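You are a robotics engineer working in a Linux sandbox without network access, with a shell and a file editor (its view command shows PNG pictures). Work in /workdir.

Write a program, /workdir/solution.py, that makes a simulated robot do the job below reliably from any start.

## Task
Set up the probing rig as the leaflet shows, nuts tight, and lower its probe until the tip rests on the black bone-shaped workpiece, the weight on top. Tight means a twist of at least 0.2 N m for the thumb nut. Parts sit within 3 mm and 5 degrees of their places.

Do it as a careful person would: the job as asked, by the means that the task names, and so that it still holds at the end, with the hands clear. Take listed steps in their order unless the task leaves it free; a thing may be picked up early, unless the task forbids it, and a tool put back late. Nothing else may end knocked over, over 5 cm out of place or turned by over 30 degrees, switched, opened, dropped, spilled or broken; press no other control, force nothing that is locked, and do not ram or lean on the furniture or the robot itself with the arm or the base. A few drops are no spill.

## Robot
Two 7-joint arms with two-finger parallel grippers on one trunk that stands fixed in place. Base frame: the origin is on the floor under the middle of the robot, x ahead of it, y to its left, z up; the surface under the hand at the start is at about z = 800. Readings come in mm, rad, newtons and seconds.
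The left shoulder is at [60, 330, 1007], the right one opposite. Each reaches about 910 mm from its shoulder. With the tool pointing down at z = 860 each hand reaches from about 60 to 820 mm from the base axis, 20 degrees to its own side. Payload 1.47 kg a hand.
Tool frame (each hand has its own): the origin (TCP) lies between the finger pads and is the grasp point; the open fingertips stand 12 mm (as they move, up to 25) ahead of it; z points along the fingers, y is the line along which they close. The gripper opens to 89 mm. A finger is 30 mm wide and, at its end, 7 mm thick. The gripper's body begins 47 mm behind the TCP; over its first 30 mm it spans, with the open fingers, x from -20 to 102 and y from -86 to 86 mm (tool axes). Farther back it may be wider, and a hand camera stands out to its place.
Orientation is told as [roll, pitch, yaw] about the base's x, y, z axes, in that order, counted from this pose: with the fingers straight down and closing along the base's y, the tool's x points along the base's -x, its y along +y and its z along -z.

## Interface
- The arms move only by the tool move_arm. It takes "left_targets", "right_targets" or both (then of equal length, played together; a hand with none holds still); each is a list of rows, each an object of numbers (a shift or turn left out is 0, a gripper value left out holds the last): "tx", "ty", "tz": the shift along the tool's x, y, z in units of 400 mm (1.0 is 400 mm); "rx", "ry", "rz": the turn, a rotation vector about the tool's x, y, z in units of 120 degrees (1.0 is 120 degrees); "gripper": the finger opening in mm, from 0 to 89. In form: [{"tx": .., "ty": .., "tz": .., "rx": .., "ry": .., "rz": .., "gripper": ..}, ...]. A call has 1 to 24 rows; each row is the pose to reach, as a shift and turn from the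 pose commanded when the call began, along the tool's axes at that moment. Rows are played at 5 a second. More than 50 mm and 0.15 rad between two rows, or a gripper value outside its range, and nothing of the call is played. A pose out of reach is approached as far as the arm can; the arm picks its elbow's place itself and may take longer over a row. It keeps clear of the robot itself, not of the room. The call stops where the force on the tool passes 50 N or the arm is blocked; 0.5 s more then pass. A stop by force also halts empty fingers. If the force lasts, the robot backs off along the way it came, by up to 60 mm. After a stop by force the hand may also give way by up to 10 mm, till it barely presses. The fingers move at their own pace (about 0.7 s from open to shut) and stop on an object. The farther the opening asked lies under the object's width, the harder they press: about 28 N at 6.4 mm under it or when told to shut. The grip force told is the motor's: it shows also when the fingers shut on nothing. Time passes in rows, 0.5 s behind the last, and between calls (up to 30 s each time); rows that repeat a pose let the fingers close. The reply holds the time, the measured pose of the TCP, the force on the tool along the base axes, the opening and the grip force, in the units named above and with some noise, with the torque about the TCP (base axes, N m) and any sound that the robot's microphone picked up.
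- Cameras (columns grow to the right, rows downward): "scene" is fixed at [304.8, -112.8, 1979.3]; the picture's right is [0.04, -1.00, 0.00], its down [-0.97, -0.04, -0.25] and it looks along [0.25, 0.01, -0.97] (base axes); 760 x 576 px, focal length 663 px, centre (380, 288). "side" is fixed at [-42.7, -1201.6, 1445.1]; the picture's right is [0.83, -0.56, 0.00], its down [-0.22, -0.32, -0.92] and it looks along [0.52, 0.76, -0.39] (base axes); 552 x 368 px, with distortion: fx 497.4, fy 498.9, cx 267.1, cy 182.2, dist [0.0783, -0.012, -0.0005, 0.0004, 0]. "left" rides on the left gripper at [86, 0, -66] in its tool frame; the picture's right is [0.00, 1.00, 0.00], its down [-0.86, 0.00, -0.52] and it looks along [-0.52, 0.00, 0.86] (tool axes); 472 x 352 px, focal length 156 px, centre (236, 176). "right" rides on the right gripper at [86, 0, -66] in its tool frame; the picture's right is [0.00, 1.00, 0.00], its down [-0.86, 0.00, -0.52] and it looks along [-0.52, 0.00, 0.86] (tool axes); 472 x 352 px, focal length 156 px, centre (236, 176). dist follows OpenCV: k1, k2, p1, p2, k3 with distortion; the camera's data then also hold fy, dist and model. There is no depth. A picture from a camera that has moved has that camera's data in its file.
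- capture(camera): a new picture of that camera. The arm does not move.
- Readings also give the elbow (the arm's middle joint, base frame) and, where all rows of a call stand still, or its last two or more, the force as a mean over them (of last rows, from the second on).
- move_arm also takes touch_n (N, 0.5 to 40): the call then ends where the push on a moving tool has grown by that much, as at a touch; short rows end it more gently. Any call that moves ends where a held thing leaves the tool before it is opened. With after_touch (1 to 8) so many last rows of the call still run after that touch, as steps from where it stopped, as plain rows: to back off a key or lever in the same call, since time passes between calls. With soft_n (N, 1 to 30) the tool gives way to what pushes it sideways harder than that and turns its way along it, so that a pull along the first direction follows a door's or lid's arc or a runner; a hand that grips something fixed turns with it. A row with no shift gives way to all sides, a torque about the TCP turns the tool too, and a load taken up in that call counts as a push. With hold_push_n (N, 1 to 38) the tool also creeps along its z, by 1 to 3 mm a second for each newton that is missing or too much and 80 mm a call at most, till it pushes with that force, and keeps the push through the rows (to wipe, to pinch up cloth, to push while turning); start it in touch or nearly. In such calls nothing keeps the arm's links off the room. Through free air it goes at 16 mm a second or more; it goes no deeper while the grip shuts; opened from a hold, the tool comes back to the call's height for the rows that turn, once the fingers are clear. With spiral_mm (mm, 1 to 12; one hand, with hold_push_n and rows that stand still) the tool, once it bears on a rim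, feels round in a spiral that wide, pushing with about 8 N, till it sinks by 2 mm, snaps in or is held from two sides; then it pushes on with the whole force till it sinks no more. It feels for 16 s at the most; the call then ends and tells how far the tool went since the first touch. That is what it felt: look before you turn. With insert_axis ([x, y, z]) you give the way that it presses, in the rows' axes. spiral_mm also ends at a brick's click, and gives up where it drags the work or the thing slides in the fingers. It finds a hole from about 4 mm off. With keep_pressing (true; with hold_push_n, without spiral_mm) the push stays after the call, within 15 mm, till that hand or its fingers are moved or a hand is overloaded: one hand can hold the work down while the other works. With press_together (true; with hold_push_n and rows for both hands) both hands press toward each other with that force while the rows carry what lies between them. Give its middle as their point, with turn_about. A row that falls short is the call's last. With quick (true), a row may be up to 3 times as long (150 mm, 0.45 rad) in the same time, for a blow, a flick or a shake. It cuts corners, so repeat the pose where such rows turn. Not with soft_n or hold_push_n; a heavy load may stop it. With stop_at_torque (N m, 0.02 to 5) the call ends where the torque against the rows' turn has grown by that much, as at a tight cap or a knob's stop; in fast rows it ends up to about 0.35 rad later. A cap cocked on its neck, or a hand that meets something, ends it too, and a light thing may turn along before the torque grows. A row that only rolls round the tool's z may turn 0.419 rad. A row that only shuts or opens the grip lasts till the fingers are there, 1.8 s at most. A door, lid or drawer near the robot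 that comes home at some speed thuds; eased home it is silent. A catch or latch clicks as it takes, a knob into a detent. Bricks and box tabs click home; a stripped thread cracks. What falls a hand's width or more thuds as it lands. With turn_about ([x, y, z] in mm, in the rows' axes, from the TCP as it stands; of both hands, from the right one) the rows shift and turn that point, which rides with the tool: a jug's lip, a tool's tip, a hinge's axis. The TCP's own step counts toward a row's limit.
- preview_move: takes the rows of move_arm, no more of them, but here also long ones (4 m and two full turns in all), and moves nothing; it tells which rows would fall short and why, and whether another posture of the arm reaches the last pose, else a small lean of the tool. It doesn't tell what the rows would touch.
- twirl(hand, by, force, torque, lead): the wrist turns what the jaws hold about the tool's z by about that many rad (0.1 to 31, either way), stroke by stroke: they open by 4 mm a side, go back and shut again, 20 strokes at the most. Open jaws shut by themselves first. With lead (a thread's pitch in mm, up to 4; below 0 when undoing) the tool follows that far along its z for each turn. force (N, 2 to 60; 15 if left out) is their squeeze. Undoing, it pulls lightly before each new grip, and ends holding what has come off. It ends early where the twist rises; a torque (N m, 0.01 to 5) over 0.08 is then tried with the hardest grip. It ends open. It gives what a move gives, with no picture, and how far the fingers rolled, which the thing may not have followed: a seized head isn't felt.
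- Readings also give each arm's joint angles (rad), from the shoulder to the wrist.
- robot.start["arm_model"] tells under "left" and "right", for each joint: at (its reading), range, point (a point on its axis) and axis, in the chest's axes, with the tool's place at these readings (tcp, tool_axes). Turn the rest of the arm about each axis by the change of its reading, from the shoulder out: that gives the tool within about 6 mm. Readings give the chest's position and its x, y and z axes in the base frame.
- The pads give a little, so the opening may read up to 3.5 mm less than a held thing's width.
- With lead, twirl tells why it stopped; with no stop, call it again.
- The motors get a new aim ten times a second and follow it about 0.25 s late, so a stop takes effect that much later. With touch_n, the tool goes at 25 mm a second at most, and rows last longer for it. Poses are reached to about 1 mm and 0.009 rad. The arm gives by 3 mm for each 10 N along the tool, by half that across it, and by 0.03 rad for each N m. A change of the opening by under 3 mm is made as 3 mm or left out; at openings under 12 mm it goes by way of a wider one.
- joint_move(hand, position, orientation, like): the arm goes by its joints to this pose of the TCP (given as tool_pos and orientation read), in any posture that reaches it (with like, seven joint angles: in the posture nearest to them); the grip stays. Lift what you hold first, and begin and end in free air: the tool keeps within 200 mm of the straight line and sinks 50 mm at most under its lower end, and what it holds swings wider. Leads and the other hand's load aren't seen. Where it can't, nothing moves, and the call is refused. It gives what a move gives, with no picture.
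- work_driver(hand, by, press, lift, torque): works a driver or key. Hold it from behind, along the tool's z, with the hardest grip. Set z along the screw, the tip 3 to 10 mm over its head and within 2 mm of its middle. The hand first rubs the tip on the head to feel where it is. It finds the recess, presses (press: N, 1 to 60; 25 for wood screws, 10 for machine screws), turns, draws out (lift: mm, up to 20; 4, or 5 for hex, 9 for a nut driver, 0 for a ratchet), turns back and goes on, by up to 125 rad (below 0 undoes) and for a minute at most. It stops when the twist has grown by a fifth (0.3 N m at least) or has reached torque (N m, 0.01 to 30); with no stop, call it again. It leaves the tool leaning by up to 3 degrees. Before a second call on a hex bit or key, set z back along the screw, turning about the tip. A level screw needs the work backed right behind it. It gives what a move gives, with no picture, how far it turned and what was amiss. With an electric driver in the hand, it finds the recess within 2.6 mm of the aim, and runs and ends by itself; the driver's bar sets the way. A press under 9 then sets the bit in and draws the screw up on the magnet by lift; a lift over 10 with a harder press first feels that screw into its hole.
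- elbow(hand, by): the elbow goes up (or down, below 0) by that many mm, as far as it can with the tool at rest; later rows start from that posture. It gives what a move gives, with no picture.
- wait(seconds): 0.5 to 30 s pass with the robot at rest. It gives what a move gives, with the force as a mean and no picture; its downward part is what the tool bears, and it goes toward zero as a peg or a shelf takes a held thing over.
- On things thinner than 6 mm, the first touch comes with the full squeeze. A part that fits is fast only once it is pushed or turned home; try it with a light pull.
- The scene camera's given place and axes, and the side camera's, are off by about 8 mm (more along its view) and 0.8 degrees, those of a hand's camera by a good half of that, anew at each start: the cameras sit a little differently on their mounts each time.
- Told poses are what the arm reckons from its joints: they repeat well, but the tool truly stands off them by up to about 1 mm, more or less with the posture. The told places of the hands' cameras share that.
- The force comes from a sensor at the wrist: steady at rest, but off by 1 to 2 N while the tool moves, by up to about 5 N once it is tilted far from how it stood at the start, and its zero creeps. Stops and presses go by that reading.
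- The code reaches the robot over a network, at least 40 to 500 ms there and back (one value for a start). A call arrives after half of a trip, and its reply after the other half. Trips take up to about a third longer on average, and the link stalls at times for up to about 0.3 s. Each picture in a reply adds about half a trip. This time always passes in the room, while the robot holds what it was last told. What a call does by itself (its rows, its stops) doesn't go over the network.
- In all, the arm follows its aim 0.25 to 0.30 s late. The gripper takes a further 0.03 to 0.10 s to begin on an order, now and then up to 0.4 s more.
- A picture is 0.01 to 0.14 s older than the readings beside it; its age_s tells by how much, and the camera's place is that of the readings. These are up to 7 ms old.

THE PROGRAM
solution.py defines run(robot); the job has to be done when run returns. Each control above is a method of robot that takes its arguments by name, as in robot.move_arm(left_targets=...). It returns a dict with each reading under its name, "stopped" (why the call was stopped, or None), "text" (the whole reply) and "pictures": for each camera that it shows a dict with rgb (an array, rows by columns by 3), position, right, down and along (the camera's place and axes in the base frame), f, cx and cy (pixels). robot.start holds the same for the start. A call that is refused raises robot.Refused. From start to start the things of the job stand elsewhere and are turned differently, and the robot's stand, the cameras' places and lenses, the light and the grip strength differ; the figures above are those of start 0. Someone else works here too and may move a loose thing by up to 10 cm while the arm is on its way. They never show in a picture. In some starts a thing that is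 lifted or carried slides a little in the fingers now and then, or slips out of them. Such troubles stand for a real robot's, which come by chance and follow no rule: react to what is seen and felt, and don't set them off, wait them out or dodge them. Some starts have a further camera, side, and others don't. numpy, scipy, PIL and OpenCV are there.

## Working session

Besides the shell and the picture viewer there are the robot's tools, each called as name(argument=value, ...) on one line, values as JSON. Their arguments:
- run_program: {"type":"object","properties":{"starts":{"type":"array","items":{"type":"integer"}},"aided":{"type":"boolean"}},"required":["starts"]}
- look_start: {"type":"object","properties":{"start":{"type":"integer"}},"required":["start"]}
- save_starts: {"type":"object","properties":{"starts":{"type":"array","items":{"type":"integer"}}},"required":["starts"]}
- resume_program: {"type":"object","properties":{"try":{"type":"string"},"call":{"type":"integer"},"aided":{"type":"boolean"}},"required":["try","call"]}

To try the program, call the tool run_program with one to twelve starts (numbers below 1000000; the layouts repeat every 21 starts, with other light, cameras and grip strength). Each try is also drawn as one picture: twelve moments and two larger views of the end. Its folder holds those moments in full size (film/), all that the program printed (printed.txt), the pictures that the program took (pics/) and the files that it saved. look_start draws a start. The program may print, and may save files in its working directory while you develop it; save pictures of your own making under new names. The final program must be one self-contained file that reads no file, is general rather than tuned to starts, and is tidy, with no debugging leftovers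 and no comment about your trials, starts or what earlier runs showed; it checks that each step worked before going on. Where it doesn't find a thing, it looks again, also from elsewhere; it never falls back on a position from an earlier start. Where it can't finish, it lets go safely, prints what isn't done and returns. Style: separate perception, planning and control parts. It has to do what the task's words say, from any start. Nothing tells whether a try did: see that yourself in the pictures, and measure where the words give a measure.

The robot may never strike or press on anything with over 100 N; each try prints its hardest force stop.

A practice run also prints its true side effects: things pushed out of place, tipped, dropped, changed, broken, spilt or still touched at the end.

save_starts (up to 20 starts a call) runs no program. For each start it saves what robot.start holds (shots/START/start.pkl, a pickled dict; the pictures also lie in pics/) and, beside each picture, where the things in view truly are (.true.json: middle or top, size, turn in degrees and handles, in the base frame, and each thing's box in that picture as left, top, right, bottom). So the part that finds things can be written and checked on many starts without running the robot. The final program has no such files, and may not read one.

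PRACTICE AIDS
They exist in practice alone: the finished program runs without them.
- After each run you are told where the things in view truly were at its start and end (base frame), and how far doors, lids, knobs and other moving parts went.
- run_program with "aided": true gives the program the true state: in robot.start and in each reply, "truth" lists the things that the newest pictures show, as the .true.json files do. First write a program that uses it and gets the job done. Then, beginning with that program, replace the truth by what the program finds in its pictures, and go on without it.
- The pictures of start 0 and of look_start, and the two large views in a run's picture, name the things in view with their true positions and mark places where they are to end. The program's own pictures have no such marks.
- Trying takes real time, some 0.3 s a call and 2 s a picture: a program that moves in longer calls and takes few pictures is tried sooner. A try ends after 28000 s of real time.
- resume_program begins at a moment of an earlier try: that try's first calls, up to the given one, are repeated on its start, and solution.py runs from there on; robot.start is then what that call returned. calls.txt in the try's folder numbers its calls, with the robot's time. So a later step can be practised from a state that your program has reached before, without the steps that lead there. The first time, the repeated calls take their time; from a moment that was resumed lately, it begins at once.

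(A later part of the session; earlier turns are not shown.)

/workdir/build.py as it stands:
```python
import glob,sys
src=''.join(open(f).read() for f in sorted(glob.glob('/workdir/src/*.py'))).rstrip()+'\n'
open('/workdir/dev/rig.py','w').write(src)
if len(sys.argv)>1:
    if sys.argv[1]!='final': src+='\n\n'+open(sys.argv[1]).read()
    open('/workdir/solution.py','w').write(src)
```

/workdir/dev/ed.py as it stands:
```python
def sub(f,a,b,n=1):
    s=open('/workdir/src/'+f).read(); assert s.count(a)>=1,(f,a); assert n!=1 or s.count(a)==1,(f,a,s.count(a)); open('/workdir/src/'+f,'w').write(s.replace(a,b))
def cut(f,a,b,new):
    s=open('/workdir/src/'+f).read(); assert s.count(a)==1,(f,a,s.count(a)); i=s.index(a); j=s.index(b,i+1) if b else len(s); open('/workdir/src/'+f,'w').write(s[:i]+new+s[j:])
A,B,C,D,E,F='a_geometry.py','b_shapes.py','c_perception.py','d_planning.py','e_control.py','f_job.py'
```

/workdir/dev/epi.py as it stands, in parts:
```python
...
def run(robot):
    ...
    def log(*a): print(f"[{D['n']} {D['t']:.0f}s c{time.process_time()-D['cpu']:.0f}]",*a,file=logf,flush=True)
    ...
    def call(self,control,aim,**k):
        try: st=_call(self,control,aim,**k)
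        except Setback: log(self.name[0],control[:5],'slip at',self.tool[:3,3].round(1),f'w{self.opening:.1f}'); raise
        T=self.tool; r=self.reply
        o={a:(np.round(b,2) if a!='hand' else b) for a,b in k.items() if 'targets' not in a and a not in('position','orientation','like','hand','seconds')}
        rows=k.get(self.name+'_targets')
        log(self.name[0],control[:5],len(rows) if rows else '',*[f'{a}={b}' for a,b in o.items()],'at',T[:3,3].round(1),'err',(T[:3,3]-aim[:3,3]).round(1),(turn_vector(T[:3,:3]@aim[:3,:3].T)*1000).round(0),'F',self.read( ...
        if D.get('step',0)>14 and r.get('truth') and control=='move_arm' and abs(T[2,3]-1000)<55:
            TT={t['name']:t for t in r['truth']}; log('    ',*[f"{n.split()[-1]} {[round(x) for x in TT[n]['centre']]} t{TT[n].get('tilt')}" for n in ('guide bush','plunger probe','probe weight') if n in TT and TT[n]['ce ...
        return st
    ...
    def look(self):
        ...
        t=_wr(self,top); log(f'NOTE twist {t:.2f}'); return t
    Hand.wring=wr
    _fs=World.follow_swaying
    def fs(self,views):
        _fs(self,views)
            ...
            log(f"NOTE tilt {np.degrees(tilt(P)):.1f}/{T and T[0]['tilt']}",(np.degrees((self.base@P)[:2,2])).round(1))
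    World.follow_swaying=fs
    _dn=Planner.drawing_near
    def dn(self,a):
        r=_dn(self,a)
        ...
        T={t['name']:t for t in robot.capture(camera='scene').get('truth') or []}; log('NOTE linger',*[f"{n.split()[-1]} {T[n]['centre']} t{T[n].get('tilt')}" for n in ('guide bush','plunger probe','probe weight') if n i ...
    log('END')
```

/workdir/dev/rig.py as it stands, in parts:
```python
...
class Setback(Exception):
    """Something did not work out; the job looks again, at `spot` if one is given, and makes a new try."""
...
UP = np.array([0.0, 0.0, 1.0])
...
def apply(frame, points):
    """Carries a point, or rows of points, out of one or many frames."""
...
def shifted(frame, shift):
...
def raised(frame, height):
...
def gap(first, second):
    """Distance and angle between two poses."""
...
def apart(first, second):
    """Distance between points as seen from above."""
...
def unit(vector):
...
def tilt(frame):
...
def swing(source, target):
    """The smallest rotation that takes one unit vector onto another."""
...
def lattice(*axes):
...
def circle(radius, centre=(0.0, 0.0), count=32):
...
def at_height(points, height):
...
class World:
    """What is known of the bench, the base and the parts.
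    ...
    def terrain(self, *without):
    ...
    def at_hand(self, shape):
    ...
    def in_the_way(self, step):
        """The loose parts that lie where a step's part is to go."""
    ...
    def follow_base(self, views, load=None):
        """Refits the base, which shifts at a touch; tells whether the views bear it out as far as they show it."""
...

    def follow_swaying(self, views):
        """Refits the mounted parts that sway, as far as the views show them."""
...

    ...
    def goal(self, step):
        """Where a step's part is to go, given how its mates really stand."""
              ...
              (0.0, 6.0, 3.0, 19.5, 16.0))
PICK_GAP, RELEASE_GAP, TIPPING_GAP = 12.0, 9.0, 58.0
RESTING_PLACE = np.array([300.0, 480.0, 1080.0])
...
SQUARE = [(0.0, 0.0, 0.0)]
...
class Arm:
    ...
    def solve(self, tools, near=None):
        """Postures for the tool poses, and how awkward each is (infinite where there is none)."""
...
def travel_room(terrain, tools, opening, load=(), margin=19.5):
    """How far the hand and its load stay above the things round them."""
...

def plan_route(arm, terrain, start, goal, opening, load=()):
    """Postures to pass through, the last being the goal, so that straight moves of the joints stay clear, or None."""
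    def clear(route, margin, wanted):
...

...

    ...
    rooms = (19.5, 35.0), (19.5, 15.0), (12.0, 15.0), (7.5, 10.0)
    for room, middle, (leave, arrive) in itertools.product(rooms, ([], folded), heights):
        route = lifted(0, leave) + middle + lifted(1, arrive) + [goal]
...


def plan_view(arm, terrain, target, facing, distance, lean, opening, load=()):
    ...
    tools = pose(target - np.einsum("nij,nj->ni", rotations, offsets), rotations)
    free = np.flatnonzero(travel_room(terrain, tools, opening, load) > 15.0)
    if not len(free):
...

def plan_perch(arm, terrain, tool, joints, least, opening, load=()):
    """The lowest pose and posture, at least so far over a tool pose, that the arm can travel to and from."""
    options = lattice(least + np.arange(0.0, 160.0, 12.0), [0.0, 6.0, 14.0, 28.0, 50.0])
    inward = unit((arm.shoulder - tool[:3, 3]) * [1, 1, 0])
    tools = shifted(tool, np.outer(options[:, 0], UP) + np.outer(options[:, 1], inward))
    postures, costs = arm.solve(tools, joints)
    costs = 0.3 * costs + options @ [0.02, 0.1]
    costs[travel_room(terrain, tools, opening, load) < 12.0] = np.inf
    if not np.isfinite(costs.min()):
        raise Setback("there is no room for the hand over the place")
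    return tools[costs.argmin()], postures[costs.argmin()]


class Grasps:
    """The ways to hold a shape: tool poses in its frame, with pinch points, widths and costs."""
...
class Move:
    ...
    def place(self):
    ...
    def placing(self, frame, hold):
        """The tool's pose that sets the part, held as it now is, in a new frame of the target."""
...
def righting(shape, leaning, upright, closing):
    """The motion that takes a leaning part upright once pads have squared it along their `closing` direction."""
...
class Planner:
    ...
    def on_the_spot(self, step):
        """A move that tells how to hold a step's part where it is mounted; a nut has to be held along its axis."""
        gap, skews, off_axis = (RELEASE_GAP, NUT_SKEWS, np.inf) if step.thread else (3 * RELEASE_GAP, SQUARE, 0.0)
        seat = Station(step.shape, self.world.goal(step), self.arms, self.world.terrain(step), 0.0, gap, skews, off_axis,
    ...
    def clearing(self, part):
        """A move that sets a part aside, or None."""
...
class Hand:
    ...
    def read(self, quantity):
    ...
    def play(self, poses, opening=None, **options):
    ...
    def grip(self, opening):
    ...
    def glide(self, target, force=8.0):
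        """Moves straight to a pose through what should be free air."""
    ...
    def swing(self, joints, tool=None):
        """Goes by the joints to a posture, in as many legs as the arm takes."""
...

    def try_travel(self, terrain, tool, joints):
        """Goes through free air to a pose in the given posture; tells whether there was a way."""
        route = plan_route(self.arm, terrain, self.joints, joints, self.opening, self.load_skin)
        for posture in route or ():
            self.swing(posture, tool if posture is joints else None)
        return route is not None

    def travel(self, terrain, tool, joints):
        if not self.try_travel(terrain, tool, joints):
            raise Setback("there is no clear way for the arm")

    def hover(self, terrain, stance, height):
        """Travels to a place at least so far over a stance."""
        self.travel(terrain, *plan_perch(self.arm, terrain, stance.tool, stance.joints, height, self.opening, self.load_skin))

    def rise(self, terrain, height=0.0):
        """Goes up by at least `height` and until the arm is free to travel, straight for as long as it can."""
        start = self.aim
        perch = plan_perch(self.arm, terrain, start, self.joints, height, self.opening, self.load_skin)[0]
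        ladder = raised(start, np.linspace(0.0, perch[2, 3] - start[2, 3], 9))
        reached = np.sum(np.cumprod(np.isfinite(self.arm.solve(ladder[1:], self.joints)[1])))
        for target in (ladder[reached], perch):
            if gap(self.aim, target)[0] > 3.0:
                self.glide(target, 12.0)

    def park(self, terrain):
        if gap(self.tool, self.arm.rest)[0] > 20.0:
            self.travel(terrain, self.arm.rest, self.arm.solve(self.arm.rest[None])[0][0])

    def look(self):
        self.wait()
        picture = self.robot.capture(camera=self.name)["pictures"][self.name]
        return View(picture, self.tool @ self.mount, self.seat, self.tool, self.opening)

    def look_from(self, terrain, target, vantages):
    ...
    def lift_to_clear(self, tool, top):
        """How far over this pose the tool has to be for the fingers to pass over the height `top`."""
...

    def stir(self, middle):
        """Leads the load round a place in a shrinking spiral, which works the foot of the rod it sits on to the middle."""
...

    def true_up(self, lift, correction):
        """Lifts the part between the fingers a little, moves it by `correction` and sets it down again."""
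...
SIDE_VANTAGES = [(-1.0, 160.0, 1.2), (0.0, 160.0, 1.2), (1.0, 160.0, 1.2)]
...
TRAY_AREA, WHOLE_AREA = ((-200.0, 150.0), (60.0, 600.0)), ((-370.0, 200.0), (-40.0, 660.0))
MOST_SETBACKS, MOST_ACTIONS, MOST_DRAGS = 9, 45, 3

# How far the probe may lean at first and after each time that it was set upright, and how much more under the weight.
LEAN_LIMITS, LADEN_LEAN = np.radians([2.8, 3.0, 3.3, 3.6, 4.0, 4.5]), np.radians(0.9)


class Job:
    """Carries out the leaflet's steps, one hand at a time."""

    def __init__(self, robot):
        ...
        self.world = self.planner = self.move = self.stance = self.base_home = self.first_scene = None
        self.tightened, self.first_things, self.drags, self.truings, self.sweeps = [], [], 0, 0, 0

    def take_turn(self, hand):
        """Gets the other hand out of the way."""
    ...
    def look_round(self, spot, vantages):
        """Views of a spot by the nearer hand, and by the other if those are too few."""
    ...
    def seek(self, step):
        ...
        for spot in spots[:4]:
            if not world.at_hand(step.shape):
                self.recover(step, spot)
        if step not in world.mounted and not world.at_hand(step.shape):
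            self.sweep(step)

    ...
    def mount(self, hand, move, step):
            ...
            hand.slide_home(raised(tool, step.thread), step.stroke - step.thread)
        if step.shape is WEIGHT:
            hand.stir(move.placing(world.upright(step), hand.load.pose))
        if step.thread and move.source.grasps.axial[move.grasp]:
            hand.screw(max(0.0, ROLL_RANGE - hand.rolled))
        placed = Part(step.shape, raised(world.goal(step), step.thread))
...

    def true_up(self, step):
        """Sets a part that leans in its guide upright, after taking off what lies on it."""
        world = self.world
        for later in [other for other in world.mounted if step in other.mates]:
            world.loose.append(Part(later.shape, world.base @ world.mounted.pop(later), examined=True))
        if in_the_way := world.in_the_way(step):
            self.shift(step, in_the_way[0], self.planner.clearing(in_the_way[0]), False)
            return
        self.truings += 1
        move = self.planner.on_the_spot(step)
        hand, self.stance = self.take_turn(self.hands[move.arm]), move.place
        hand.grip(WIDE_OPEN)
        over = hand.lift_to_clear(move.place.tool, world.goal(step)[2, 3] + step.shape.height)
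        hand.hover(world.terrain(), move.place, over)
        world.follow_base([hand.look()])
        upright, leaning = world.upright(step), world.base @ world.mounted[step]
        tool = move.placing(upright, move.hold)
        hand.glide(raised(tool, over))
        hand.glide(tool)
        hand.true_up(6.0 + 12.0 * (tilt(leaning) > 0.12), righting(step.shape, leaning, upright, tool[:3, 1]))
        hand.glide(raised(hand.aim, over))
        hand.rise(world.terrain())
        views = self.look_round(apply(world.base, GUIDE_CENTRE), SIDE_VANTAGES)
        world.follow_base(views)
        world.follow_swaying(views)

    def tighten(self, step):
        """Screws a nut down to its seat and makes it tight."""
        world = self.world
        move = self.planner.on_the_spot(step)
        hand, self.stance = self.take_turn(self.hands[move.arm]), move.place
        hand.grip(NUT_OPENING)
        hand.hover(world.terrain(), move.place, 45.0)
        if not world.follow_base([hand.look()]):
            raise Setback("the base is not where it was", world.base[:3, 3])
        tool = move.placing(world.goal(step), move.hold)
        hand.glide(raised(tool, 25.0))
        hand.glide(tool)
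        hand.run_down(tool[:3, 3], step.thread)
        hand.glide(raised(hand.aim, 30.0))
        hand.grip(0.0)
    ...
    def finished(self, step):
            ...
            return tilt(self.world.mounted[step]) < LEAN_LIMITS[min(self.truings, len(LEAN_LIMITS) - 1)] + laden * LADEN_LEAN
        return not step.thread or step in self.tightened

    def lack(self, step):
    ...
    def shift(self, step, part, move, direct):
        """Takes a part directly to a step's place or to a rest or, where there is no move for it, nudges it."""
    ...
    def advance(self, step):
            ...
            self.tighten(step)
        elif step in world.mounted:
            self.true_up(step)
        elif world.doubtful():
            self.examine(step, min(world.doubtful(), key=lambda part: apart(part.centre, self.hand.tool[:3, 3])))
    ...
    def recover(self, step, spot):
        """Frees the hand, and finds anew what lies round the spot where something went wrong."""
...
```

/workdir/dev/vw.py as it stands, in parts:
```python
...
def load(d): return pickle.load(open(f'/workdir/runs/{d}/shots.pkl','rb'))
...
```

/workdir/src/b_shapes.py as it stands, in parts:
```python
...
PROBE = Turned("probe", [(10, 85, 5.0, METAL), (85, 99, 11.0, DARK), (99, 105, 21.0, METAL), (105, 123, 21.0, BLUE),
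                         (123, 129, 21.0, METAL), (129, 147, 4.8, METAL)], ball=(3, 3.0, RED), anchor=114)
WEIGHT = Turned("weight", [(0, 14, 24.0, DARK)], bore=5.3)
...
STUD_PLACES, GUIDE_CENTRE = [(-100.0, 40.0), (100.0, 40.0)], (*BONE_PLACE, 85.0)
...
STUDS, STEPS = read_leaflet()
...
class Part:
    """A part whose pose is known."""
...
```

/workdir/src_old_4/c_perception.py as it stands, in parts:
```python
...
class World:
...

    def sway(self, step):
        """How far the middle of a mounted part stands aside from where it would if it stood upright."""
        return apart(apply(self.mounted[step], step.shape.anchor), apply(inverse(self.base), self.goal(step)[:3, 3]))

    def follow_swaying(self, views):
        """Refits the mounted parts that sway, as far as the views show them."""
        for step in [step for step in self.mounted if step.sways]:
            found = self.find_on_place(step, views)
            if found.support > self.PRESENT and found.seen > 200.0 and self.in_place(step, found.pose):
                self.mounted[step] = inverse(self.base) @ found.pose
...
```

```bash
cd /workdir && cp -r src src_old_7 && PYTHONPATH=dev python3 - <<'X'
from ed import *
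# travel robustness
sub(D,'''def plan_route(arm, terrain, start, goal, opening, load=()):
    """Postures to pass through, the last being the goal, so that straight moves of the joints stay clear, or None."""''',
'''def plan_route(arm, terrain, start, goal, opening, load=(), roundabout=False):
    """Postures to pass through, the last being the goal, so that straight moves of the joints stay clear, or None."""''')
sub(D,'''    for room, middle, (leave, arrive) in itertools.product(rooms, ([], folded), heights):''',
'''    for room, middle, (leave, arrive) in itertools.product(rooms, ([], folded)[roundabout:], heights):''')
sub(D,'''    free = np.flatnonzero(travel_room(terrain, tools, opening, load) > 15.0)''',
'''    free = np.flatnonzero((travel_room(terrain, tools, opening, load) > 15.0) & (apart(tools[:, :3, 3], arm.shoulder) > 185.0))''')
cut(D,'def plan_perch','class Grasps','''def plan_perch(arm, terrain, tool, joints, least, opening, load=()):
    """The lowest pose and posture, at least so far over a tool pose, that the arm can travel to and from, or None."""
    options = lattice(least + np.arange(0.0, 160.0, 12.0), [0.0, 6.0, 14.0, 28.0, 50.0, -20.0, -60.0])
    inward = unit((arm.shoulder - tool[:3, 3]) * [1, 1, 0])
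    tools = shifted(tool, np.outer(options[:, 0], UP) + np.outer(options[:, 1], inward))
    postures, costs = arm.solve(tools, joints)
    costs = 0.3 * costs + np.abs(options) @ [0.02, 0.1] + 5.0 * (options[:, 1] < 0.0)
    costs[travel_room(terrain, tools, opening, load) < 12.0] = np.inf
    return (tools[costs.argmin()], postures[costs.argmin()]) if np.isfinite(costs.min()) else None


''')
cut(E,'    def try_travel','    def park','''    def try_travel(self, terrain, tool, joints):
        """Goes through free air to a pose in the given posture; tells whether there was a way."""
        for roundabout in (False, True):
            route = plan_route(self.arm, terrain, self.joints, joints, self.opening, self.load_skin, roundabout)
            with contextlib.suppress(self.robot.Refused):
                for posture in route or ():
                    self.swing(posture, tool if posture is joints else None)
                return route is not None
        return False

    def travel(self, terrain, tool, joints):
        if not self.try_travel(terrain, tool, joints):
            raise Setback("there is no clear way for the arm")

    def hover(self, terrain, stance, height):
        """Travels to a place at least so far over a stance."""
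        perch = plan_perch(self.arm, terrain, stance.tool, stance.joints, height, self.opening, self.load_skin)
        if perch is None:
            raise Setback("there is no room for the hand over the place")
        self.travel(terrain, *perch)

    def rise(self, terrain, height=0.0):
        """Goes up by at least `height` and until the arm is free to travel, straight for as long as it can."""
        start = self.aim
        perch = plan_perch(self.arm, terrain, start, self.joints, height, self.opening, self.load_skin)
        wanting = 12.0 - travel_room(terrain, start, self.opening, self.load_skin)
        end = perch[0] if perch else raised(start, np.clip(wanting, height, 160.0))
        ladder = raised(start, np.linspace(0.0, end[2, 3] - start[2, 3], 9))
        reached = np.sum(np.cumprod(np.isfinite(self.arm.solve(ladder[1:], self.joints)[1])))
        for target in (ladder[reached], end):
            if gap(self.aim, target)[0] > 3.0:
                self.glide(target, 12.0)

''')
# seek: a spot that cannot be looked at does not end the search
sub(F,'''            if not world.at_hand(step.shape):
                self.recover(step, spot)
''','''            if not world.at_hand(step.shape):
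                with contextlib.suppress(Setback):
                    self.recover(step, spot)
''')
# weight
sub(F,'''        if step.shape is WEIGHT:
            hand.stir(move.placing(world.upright(step), hand.load.pose))
''','')
cut(E,'    def stir','    def true_up','''    def stir(self, shift):
        """Leads the part between the fingers in a shrinking spiral round a place that is `shift` away, and lets it go there.

        This works the foot of the rod that the part sits on to the middle of the rod's guide."""
        opening = self.opening
        self.grip(0.0)
        middle = shifted(self.aim, shift + 0.4 * UP)
        spiral = at_height(np.tile(circle(1.0, count=12), (4, 1)) * np.linspace(4.2, 0.0, 48)[:, None], 0.0)
        for turns in np.split(spiral, 2):
            self.play(shifted(middle, turns))
        self.grip(opening)

''')
cut(F,'    def true_up','    def tighten','''    def true_up(self, step):
        """Sets the probe upright in its guide, after taking off what lies on it."""
        world = self.world
        for later in [other for other in world.mounted if step in other.mates]:
            world.loose.append(Part(later.shape, world.base @ world.mounted.pop(later), examined=True))
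        if in_the_way := world.in_the_way(step):
            self.shift(step, in_the_way[0], self.planner.clearing(in_the_way[0]), False)
            return
        self.truings += 1
        with self.hand_round(step, 0.0) as hand:
            upright, leaning = world.upright(step), world.base @ world.mounted[step]
            hand.true_up(6.0 + 12.0 * (tilt(leaning) > 0.12), righting(PROBE, leaning, upright, hand.aim[:3, 1]))

    def centre(self, step):
        """Brings the weight nearer to the guide's axis, allowing for the side to which it came to rest the last time."""
        sway = self.world.sway(step)
        if self.stirrings:
            self.stirring_bias -= 0.8 * np.clip(np.linalg.norm(sway) - FREE_SWAY, 0.4, 2.0) * unit(sway)
        self.stirrings += 1
        with self.hand_round(step, sway) as hand:
            hand.stir(self.stirring_bias - sway)

    @contextlib.contextmanager
    def hand_round(self, step, offset):
        """Has an open hand round a swaying part, so far off its upright place, and afterwards looks how the part leans."""
        world = self.world
        move = self.planner.on_the_spot(step)
        hand, self.stance = self.take_turn(self.hands[move.arm]), move.place
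        hand.grip(move.width + SWAYING_GAP)
        over = hand.lift_to_clear(move.place.tool, world.goal(step)[2, 3] + step.shape.height)
        hand.hover(world.terrain(), move.place, over)
        world.follow_base([hand.look()])
        tool = shifted(move.placing(world.upright(step), move.hold), offset)
        hand.glide(raised(tool, over))
        hand.glide(tool)
        yield hand
        hand.glide(raised(hand.aim, over))
        hand.rise(world.terrain())
        views = self.look_round(apply(world.base, GUIDE_CENTRE), SIDE_VANTAGES)
        world.follow_base(views)
        world.follow_swaying(views)

''')
sub(F,'''        return not step.thread or step in self.tightened
''','''        if step.shape is WEIGHT:
            return self.stirrings >= MOST_STIRRINGS or self.world.offset(step) < FREE_SWAY + 0.2 + 0.1 * self.stirrings
        return not step.thread or step in self.tightened
''')
sub(F,'''        elif step in world.mounted:
            self.true_up(step)
''','''        elif step in world.mounted and step.shape is PROBE:
            self.true_up(step)
        elif step in world.mounted:
            self.centre(step)
''')
sub(F,'''MOST_SETBACKS, MOST_ACTIONS, MOST_DRAGS = 9, 45, 3''','''MOST_SETBACKS, MOST_ACTIONS, MOST_DRAGS, MOST_STIRRINGS = 9, 45, 3, 6''')
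sub(F,'''np.radians(0.9)
''','''np.radians(0.9)

# How far the weight sways to the side when the probe's tip is right under the middle of its guide.
FREE_SWAY = 2.3
''')
sub(F,'''        self.tightened, self.first_things, self.drags, self.truings, self.sweeps = [], [], 0, 0, 0
''','''        self.tightened, self.first_things, self.stirring_bias = [], [], np.zeros(3)
        self.drags = self.truings = self.stirrings = self.sweeps = 0
''')
sub(D,'PICK_GAP, RELEASE_GAP, TIPPING_GAP = 12.0, 9.0, 58.0','PICK_GAP, RELEASE_GAP, SWAYING_GAP, TIPPING_GAP = 12.0, 9.0, 36.0, 58.0')
sub(D,'(3 * RELEASE_GAP, SQUARE, 0.0)','(SWAYING_GAP, SQUARE, 0.0)')
sub(C,'''    def follow_swaying(self, views):''','''    def sway(self, step):
        """How far, and which way, a swaying part's middle stands beside its upright place."""
        return apply(self.base @ self.mounted[step] - self.upright(step), step.shape.anchor) * [1.0, 1.0, 0.0]

    def offset(self, step):
        """How far a mounted part's middle stands beside its place in the leaflet."""
        return apart(apply(self.mounted[step], step.shape.anchor), np.array(step.place))

    def follow_swaying(self, views):''')
X
grep -n "WEIGHT =\|PROBE =\|GUIDE_CENTRE =" -A3 src/b_shapes.py; python3 - <<'X'
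s=open('/workdir/dev/epi.py').read()
s=s.replace("""    World.follow_swaying=fs
""","""        if STEPS[16] in self.mounted:
            T=[t for t in D['truth'] or [] if t['name']=='probe weight']
            log(f"NOTE woff {self.offset(STEPS[16]):.1f} sway",self.sway(STEPS[16])[:2].round(1),'true',T and (np.array(T[0]['centre'])-apply(self.base,STEPS[16].place))[:2].round(1),'bias',D['job'].stirring_bias[:2].round(1))
    World.follow_swaying=fs
""")
s=s.replace("if D.get('step',0)>14 and r.get('truth')","if cfg.get('sway') and D.get('step',0)>14 and r.get('truth')")
open('/workdir/dev/epi.py','w').write(s)
X
echo '{"resume":["026_start14:16","026_start18:16","026_start11:16","026_start17:16"],"sway":1}' > cfg.json; python3 build.py dev/epi.py
```

```text
209:PROBE = Turned("probe", [(10, 85, 5.0, METAL), (85, 99, 11.0, DARK), (99, 105, 21.0, METAL), (105, 123, 21.0, BLUE),
210-                         (123, 129, 21.0, METAL), (129, 147, 4.8, METAL)], ball=(3, 3.0, RED), anchor=114)
211:WEIGHT = Turned("weight", [(0, 14, 24.0, DARK)], bore=5.3)
212-BONE = Flat("bone-shaped workpiece", [blend_outline(BONE_STROKES, 16.0)], 26.0, [((-40, 0), 7.2), ((40, 0), 7.2)],
213-            [(-56, 0), (-40, 16), (-40, -16), (-22, 0), (-8, 0), (8, 0), (24, 0), (40, 11), (40, -11)], DARK, BONE_GRIPS)
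214-BOW = Flat("bowed workpiece", [blend_outline(BOW_STROKES, 14.0)], 26.0, [((-30, 0), 7.2), ((30, 0), 7.2)],
--
224:STUD_PLACES, GUIDE_CENTRE = [(-100.0, 40.0), (100.0, 40.0)], (*BONE_PLACE, 85.0)
225-BASE_OUTLINE = rectangle(-125, 125, -85, 85)
226-BASE = Flat("base", [BASE_OUTLINE], BASE_THICKNESS, spots=lattice([-110, -70, 0, 75, 110], [-70, 0, 75]), tone=DARK)
227-STUD = Turned("stud", [(0, STUD_HEIGHT, 4.0, METAL)])
```

resume_program(try="026_start18", call=803, aided=true)

```text
start 18: the program ran to its end; ended at 1371 s after 82 calls; force stops 0; side effects: none; picture: runs/033_start18/film.png
truly, at the start (base frame, mm): probing base middle [535.0, -26.0, 858.0], turned -92.0 degrees; locating dowel middle [604.0, 419.0, 821.0], turned 164.0 degrees; locating dowel middle [470.0, 240.0, 827.0], turned 129.0 degrees; locating dowel middle [464.0, 364.0, 827.0], turned 104.0 degrees; locating dowel middle [493.0, 346.0, 827.0], turned 176.0 degrees; locating dowel middle [553.0, 253.0, 827.0], turned 27.0 degrees; bone-shaped workpiece middle [630.0, 329.0, 819.0], turned -90.0 degrees; bowed workpiece middle [628.0, 185.0, 819.0], turned -90.0 degrees; round workpiece middle [541.0, 325.0, 819.0], turned 25.0 degrees; datum ball middle [547.0, 390.0, 834.0], turned 61.0 degrees; bridge column middle [586.0, -379.0, 842.0], turned -106.0 degrees; bridge column middle [497.0, -295.0, 842.0], turned 145.0 degrees; probe bridge middle [631.0, -333.0, 822.0], turned -92.0 degrees; guide bush middle [623.0, -165.0, 814.0], turned -174.0 degrees; plunger probe middle [491.0, -222.0, 827.0], turned -146.0 degrees; probe weight middle [525.0, -478.0, 812.0], turned 132.0 degrees
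truly, at the end (base frame, mm): probing base middle [535.0, -26.0, 858.0], turned -92.0 degrees; locating dowel middle [489.0, -56.0, 827.0], turned 134.0 degrees; locating dowel middle [487.0, 68.0, 827.0], turned 113.0 degrees; locating dowel middle [577.0, 13.0, 827.0], turned 44.0 degrees; locating dowel middle [484.0, 8.0, 827.0], turned 146.0 degrees; bone-shaped workpiece middle [575.0, -23.0, 831.0], turned -92.0 degrees; bowed workpiece middle [493.0, 38.0, 831.0], turned -93.0 degrees; round workpiece middle [489.0, -56.0, 831.0], turned 55.0 degrees; datum ball middle [486.0, -122.0, 835.0], turned 17.0 degrees; bridge column middle [571.0, -127.0, 854.0], turned -88.0 degrees; bridge column middle [579.0, 73.0, 854.0], turned 176.0 degrees; probe bridge middle [574.0, -27.0, 896.0], turned -92.0 degrees; guide bush middle [574.0, -27.0, 904.0], turned -174.0 degrees; plunger probe middle [573.0, -27.0, 917.0], turned 120.0 degrees; probe weight middle [573.0, -29.0, 981.0], turned -177.0 degrees; thumb nut middle [571.0, -127.0, 910.0], turned -12.0 degrees
The rig is set up.
```

```bash
cd /workdir && grep "NOTE\|SETBACK\|follow_sway\|find_on" runs/033_start18/log.txt | cut -c1-190; python3 lg.py 033 820 850 | cut -c1-170
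```

```text
[850 1315s c2] NOTE tilt 1.3/2 [-1.2 -0.5]
[850 1315s c2] NOTE woff 3.9 sway [-3.3 -2. ] true [-4.1 -1.7] bias [0. 0.]
[883 1367s c3] NOTE tilt 2.6/2 [-1.4 -2.1]
[883 1367s c3] NOTE woff 1.8 sway [-1.2 -1.3] true [-2.  -1.6] bias [0. 0.]
##### runs/033_start18
821 load TRUTH [-0.4 -0.1 -0.4] tilt 0.1/1
821 fit _fit_base base p sup 0.84 seen 605 moved [-0 -0.6 -0] [-0 -0 -0] TRUTH [-0 -0.5] yaw -92.30/-92.0
821 fit fit_mounted probe sup 0.61 seen 559 moved [-1.6 1.6 0.1] [-7 -2 -0] TRUTH [0.3 -0.1 0.9] tilt 2.4/2
822 r m 2 t8.0 at [571.5 -29.3 1030.3] err [0.1 0.4 0.6] [-1 2 -2] F [0.6 0.8 -1.9] w48.1 
822 bush [574, -27, 904] t2 probe [573, -27, 917] t2 weight [572, -29, 1011] t1
823 r m 4 t4.0 at [571 -29.7 1021] err [-0.4 -0 -0.7] [-1 2 -2] F [0.6 1 -2.1] w48.1 
823 bush [574, -27, 904] t2 probe [573, -27, 917] t2 weight [572, -29, 1002] t1
824 r m 5 t3.0 at [571.2 -29.4 1011.2] err [-0.2 0.3 -0.5] [-1 2 -2] F [0.7 1.3 -2] w48.1 
824 bush [574, -27, 904] t0 probe [574, -27, 917] t2 weight [572, -29, 992] t1
825 r m 24 t1.5 at [571.5 -29.1 1001.1] err [0.1 0.6 10.4] [0 0 -2] F [0.5 0.9 -0.8] w48.1 STOP touch 
825 bush [574, -27, 903] t0 probe [574, -27, 917] t2 weight [572, -29, 982] t1
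826 r m 2 at [571.5 -29.1 1001.2] err [0 0 0.1] [0 0 0] F [0.6 1.1 0.2] w59.7 
826 bush [574, -27, 904] t2 probe [573, -27, 917] t2 weight [571, -29, 981] t2
827 r m 3 t8.0 at [571.4 -29.4 1015] err [-0.1 -0.3 -0.1] [0 0 0] F [0.5 0.9 -0.4] w59.7 
827 bush [574, -27, 904] t2 probe [573, -27, 917] t2 weight [571, -29, 981] t2
830 r m 7 t12.0 at [571.1 -29.3 1049.4] err [-0.4 -0.2 -0.7] [0 0 0] F [0.6 1.1 -0.6] w59.7 
830 bush [574, -27, 904] t2 probe [573, -27, 917] t2 weight [571, -29, 981] t2
850 fit _fit_base base p sup 0.76 seen 1650 moved [0.2 0.8 -0] [0 -0 0] TRUTH [0.2 0.3] yaw -92.28/-92.0
850 fit fit_mounted weight sup 0.57 seen 1344 moved [0.2 -0.8 -0.9] [21 -33 -0] TRUTH [0.9 -0.6 -0.9] tilt 2.3/2
850 fit fit_mounted probe sup 0.53 seen 1689 moved [-0.2 0.1 0.1] [-15 -4 -0] TRUTH [0.4 -0.4 0.6] tilt 1.3/2
850 fit fit_mounted weight sup 0.57 seen 1350 moved [0.1 -0.7 0.1] [11 -33 -0] TRUTH [0.9 -0.5 -0.9] tilt 2.2/2
850 NOTE tilt 1.3/2 [-1.2 -0.5]
850 NOTE woff 3.9 sway [-3.3 -2] true [-4.1 -1.7] bias [0 0]
```

```bash
cd /workdir && echo '{}' > cfg.json && sed -i "s/    log('END')/    import resource; log('END', resource.getrusage(resource.RUSAGE_SELF).ru_maxrss\/\/1024,'MB')/" dev/epi.py && python3 build.py dev/epi.py; (nohup sh -c 'while true; do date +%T; free -m | sed -n 2p; sleep 120; done' > mem.txt 2>&1 &) ; df -h /workdir | tail -1
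```

```text
/dev/vda        252G   12G   70G  14% /
```

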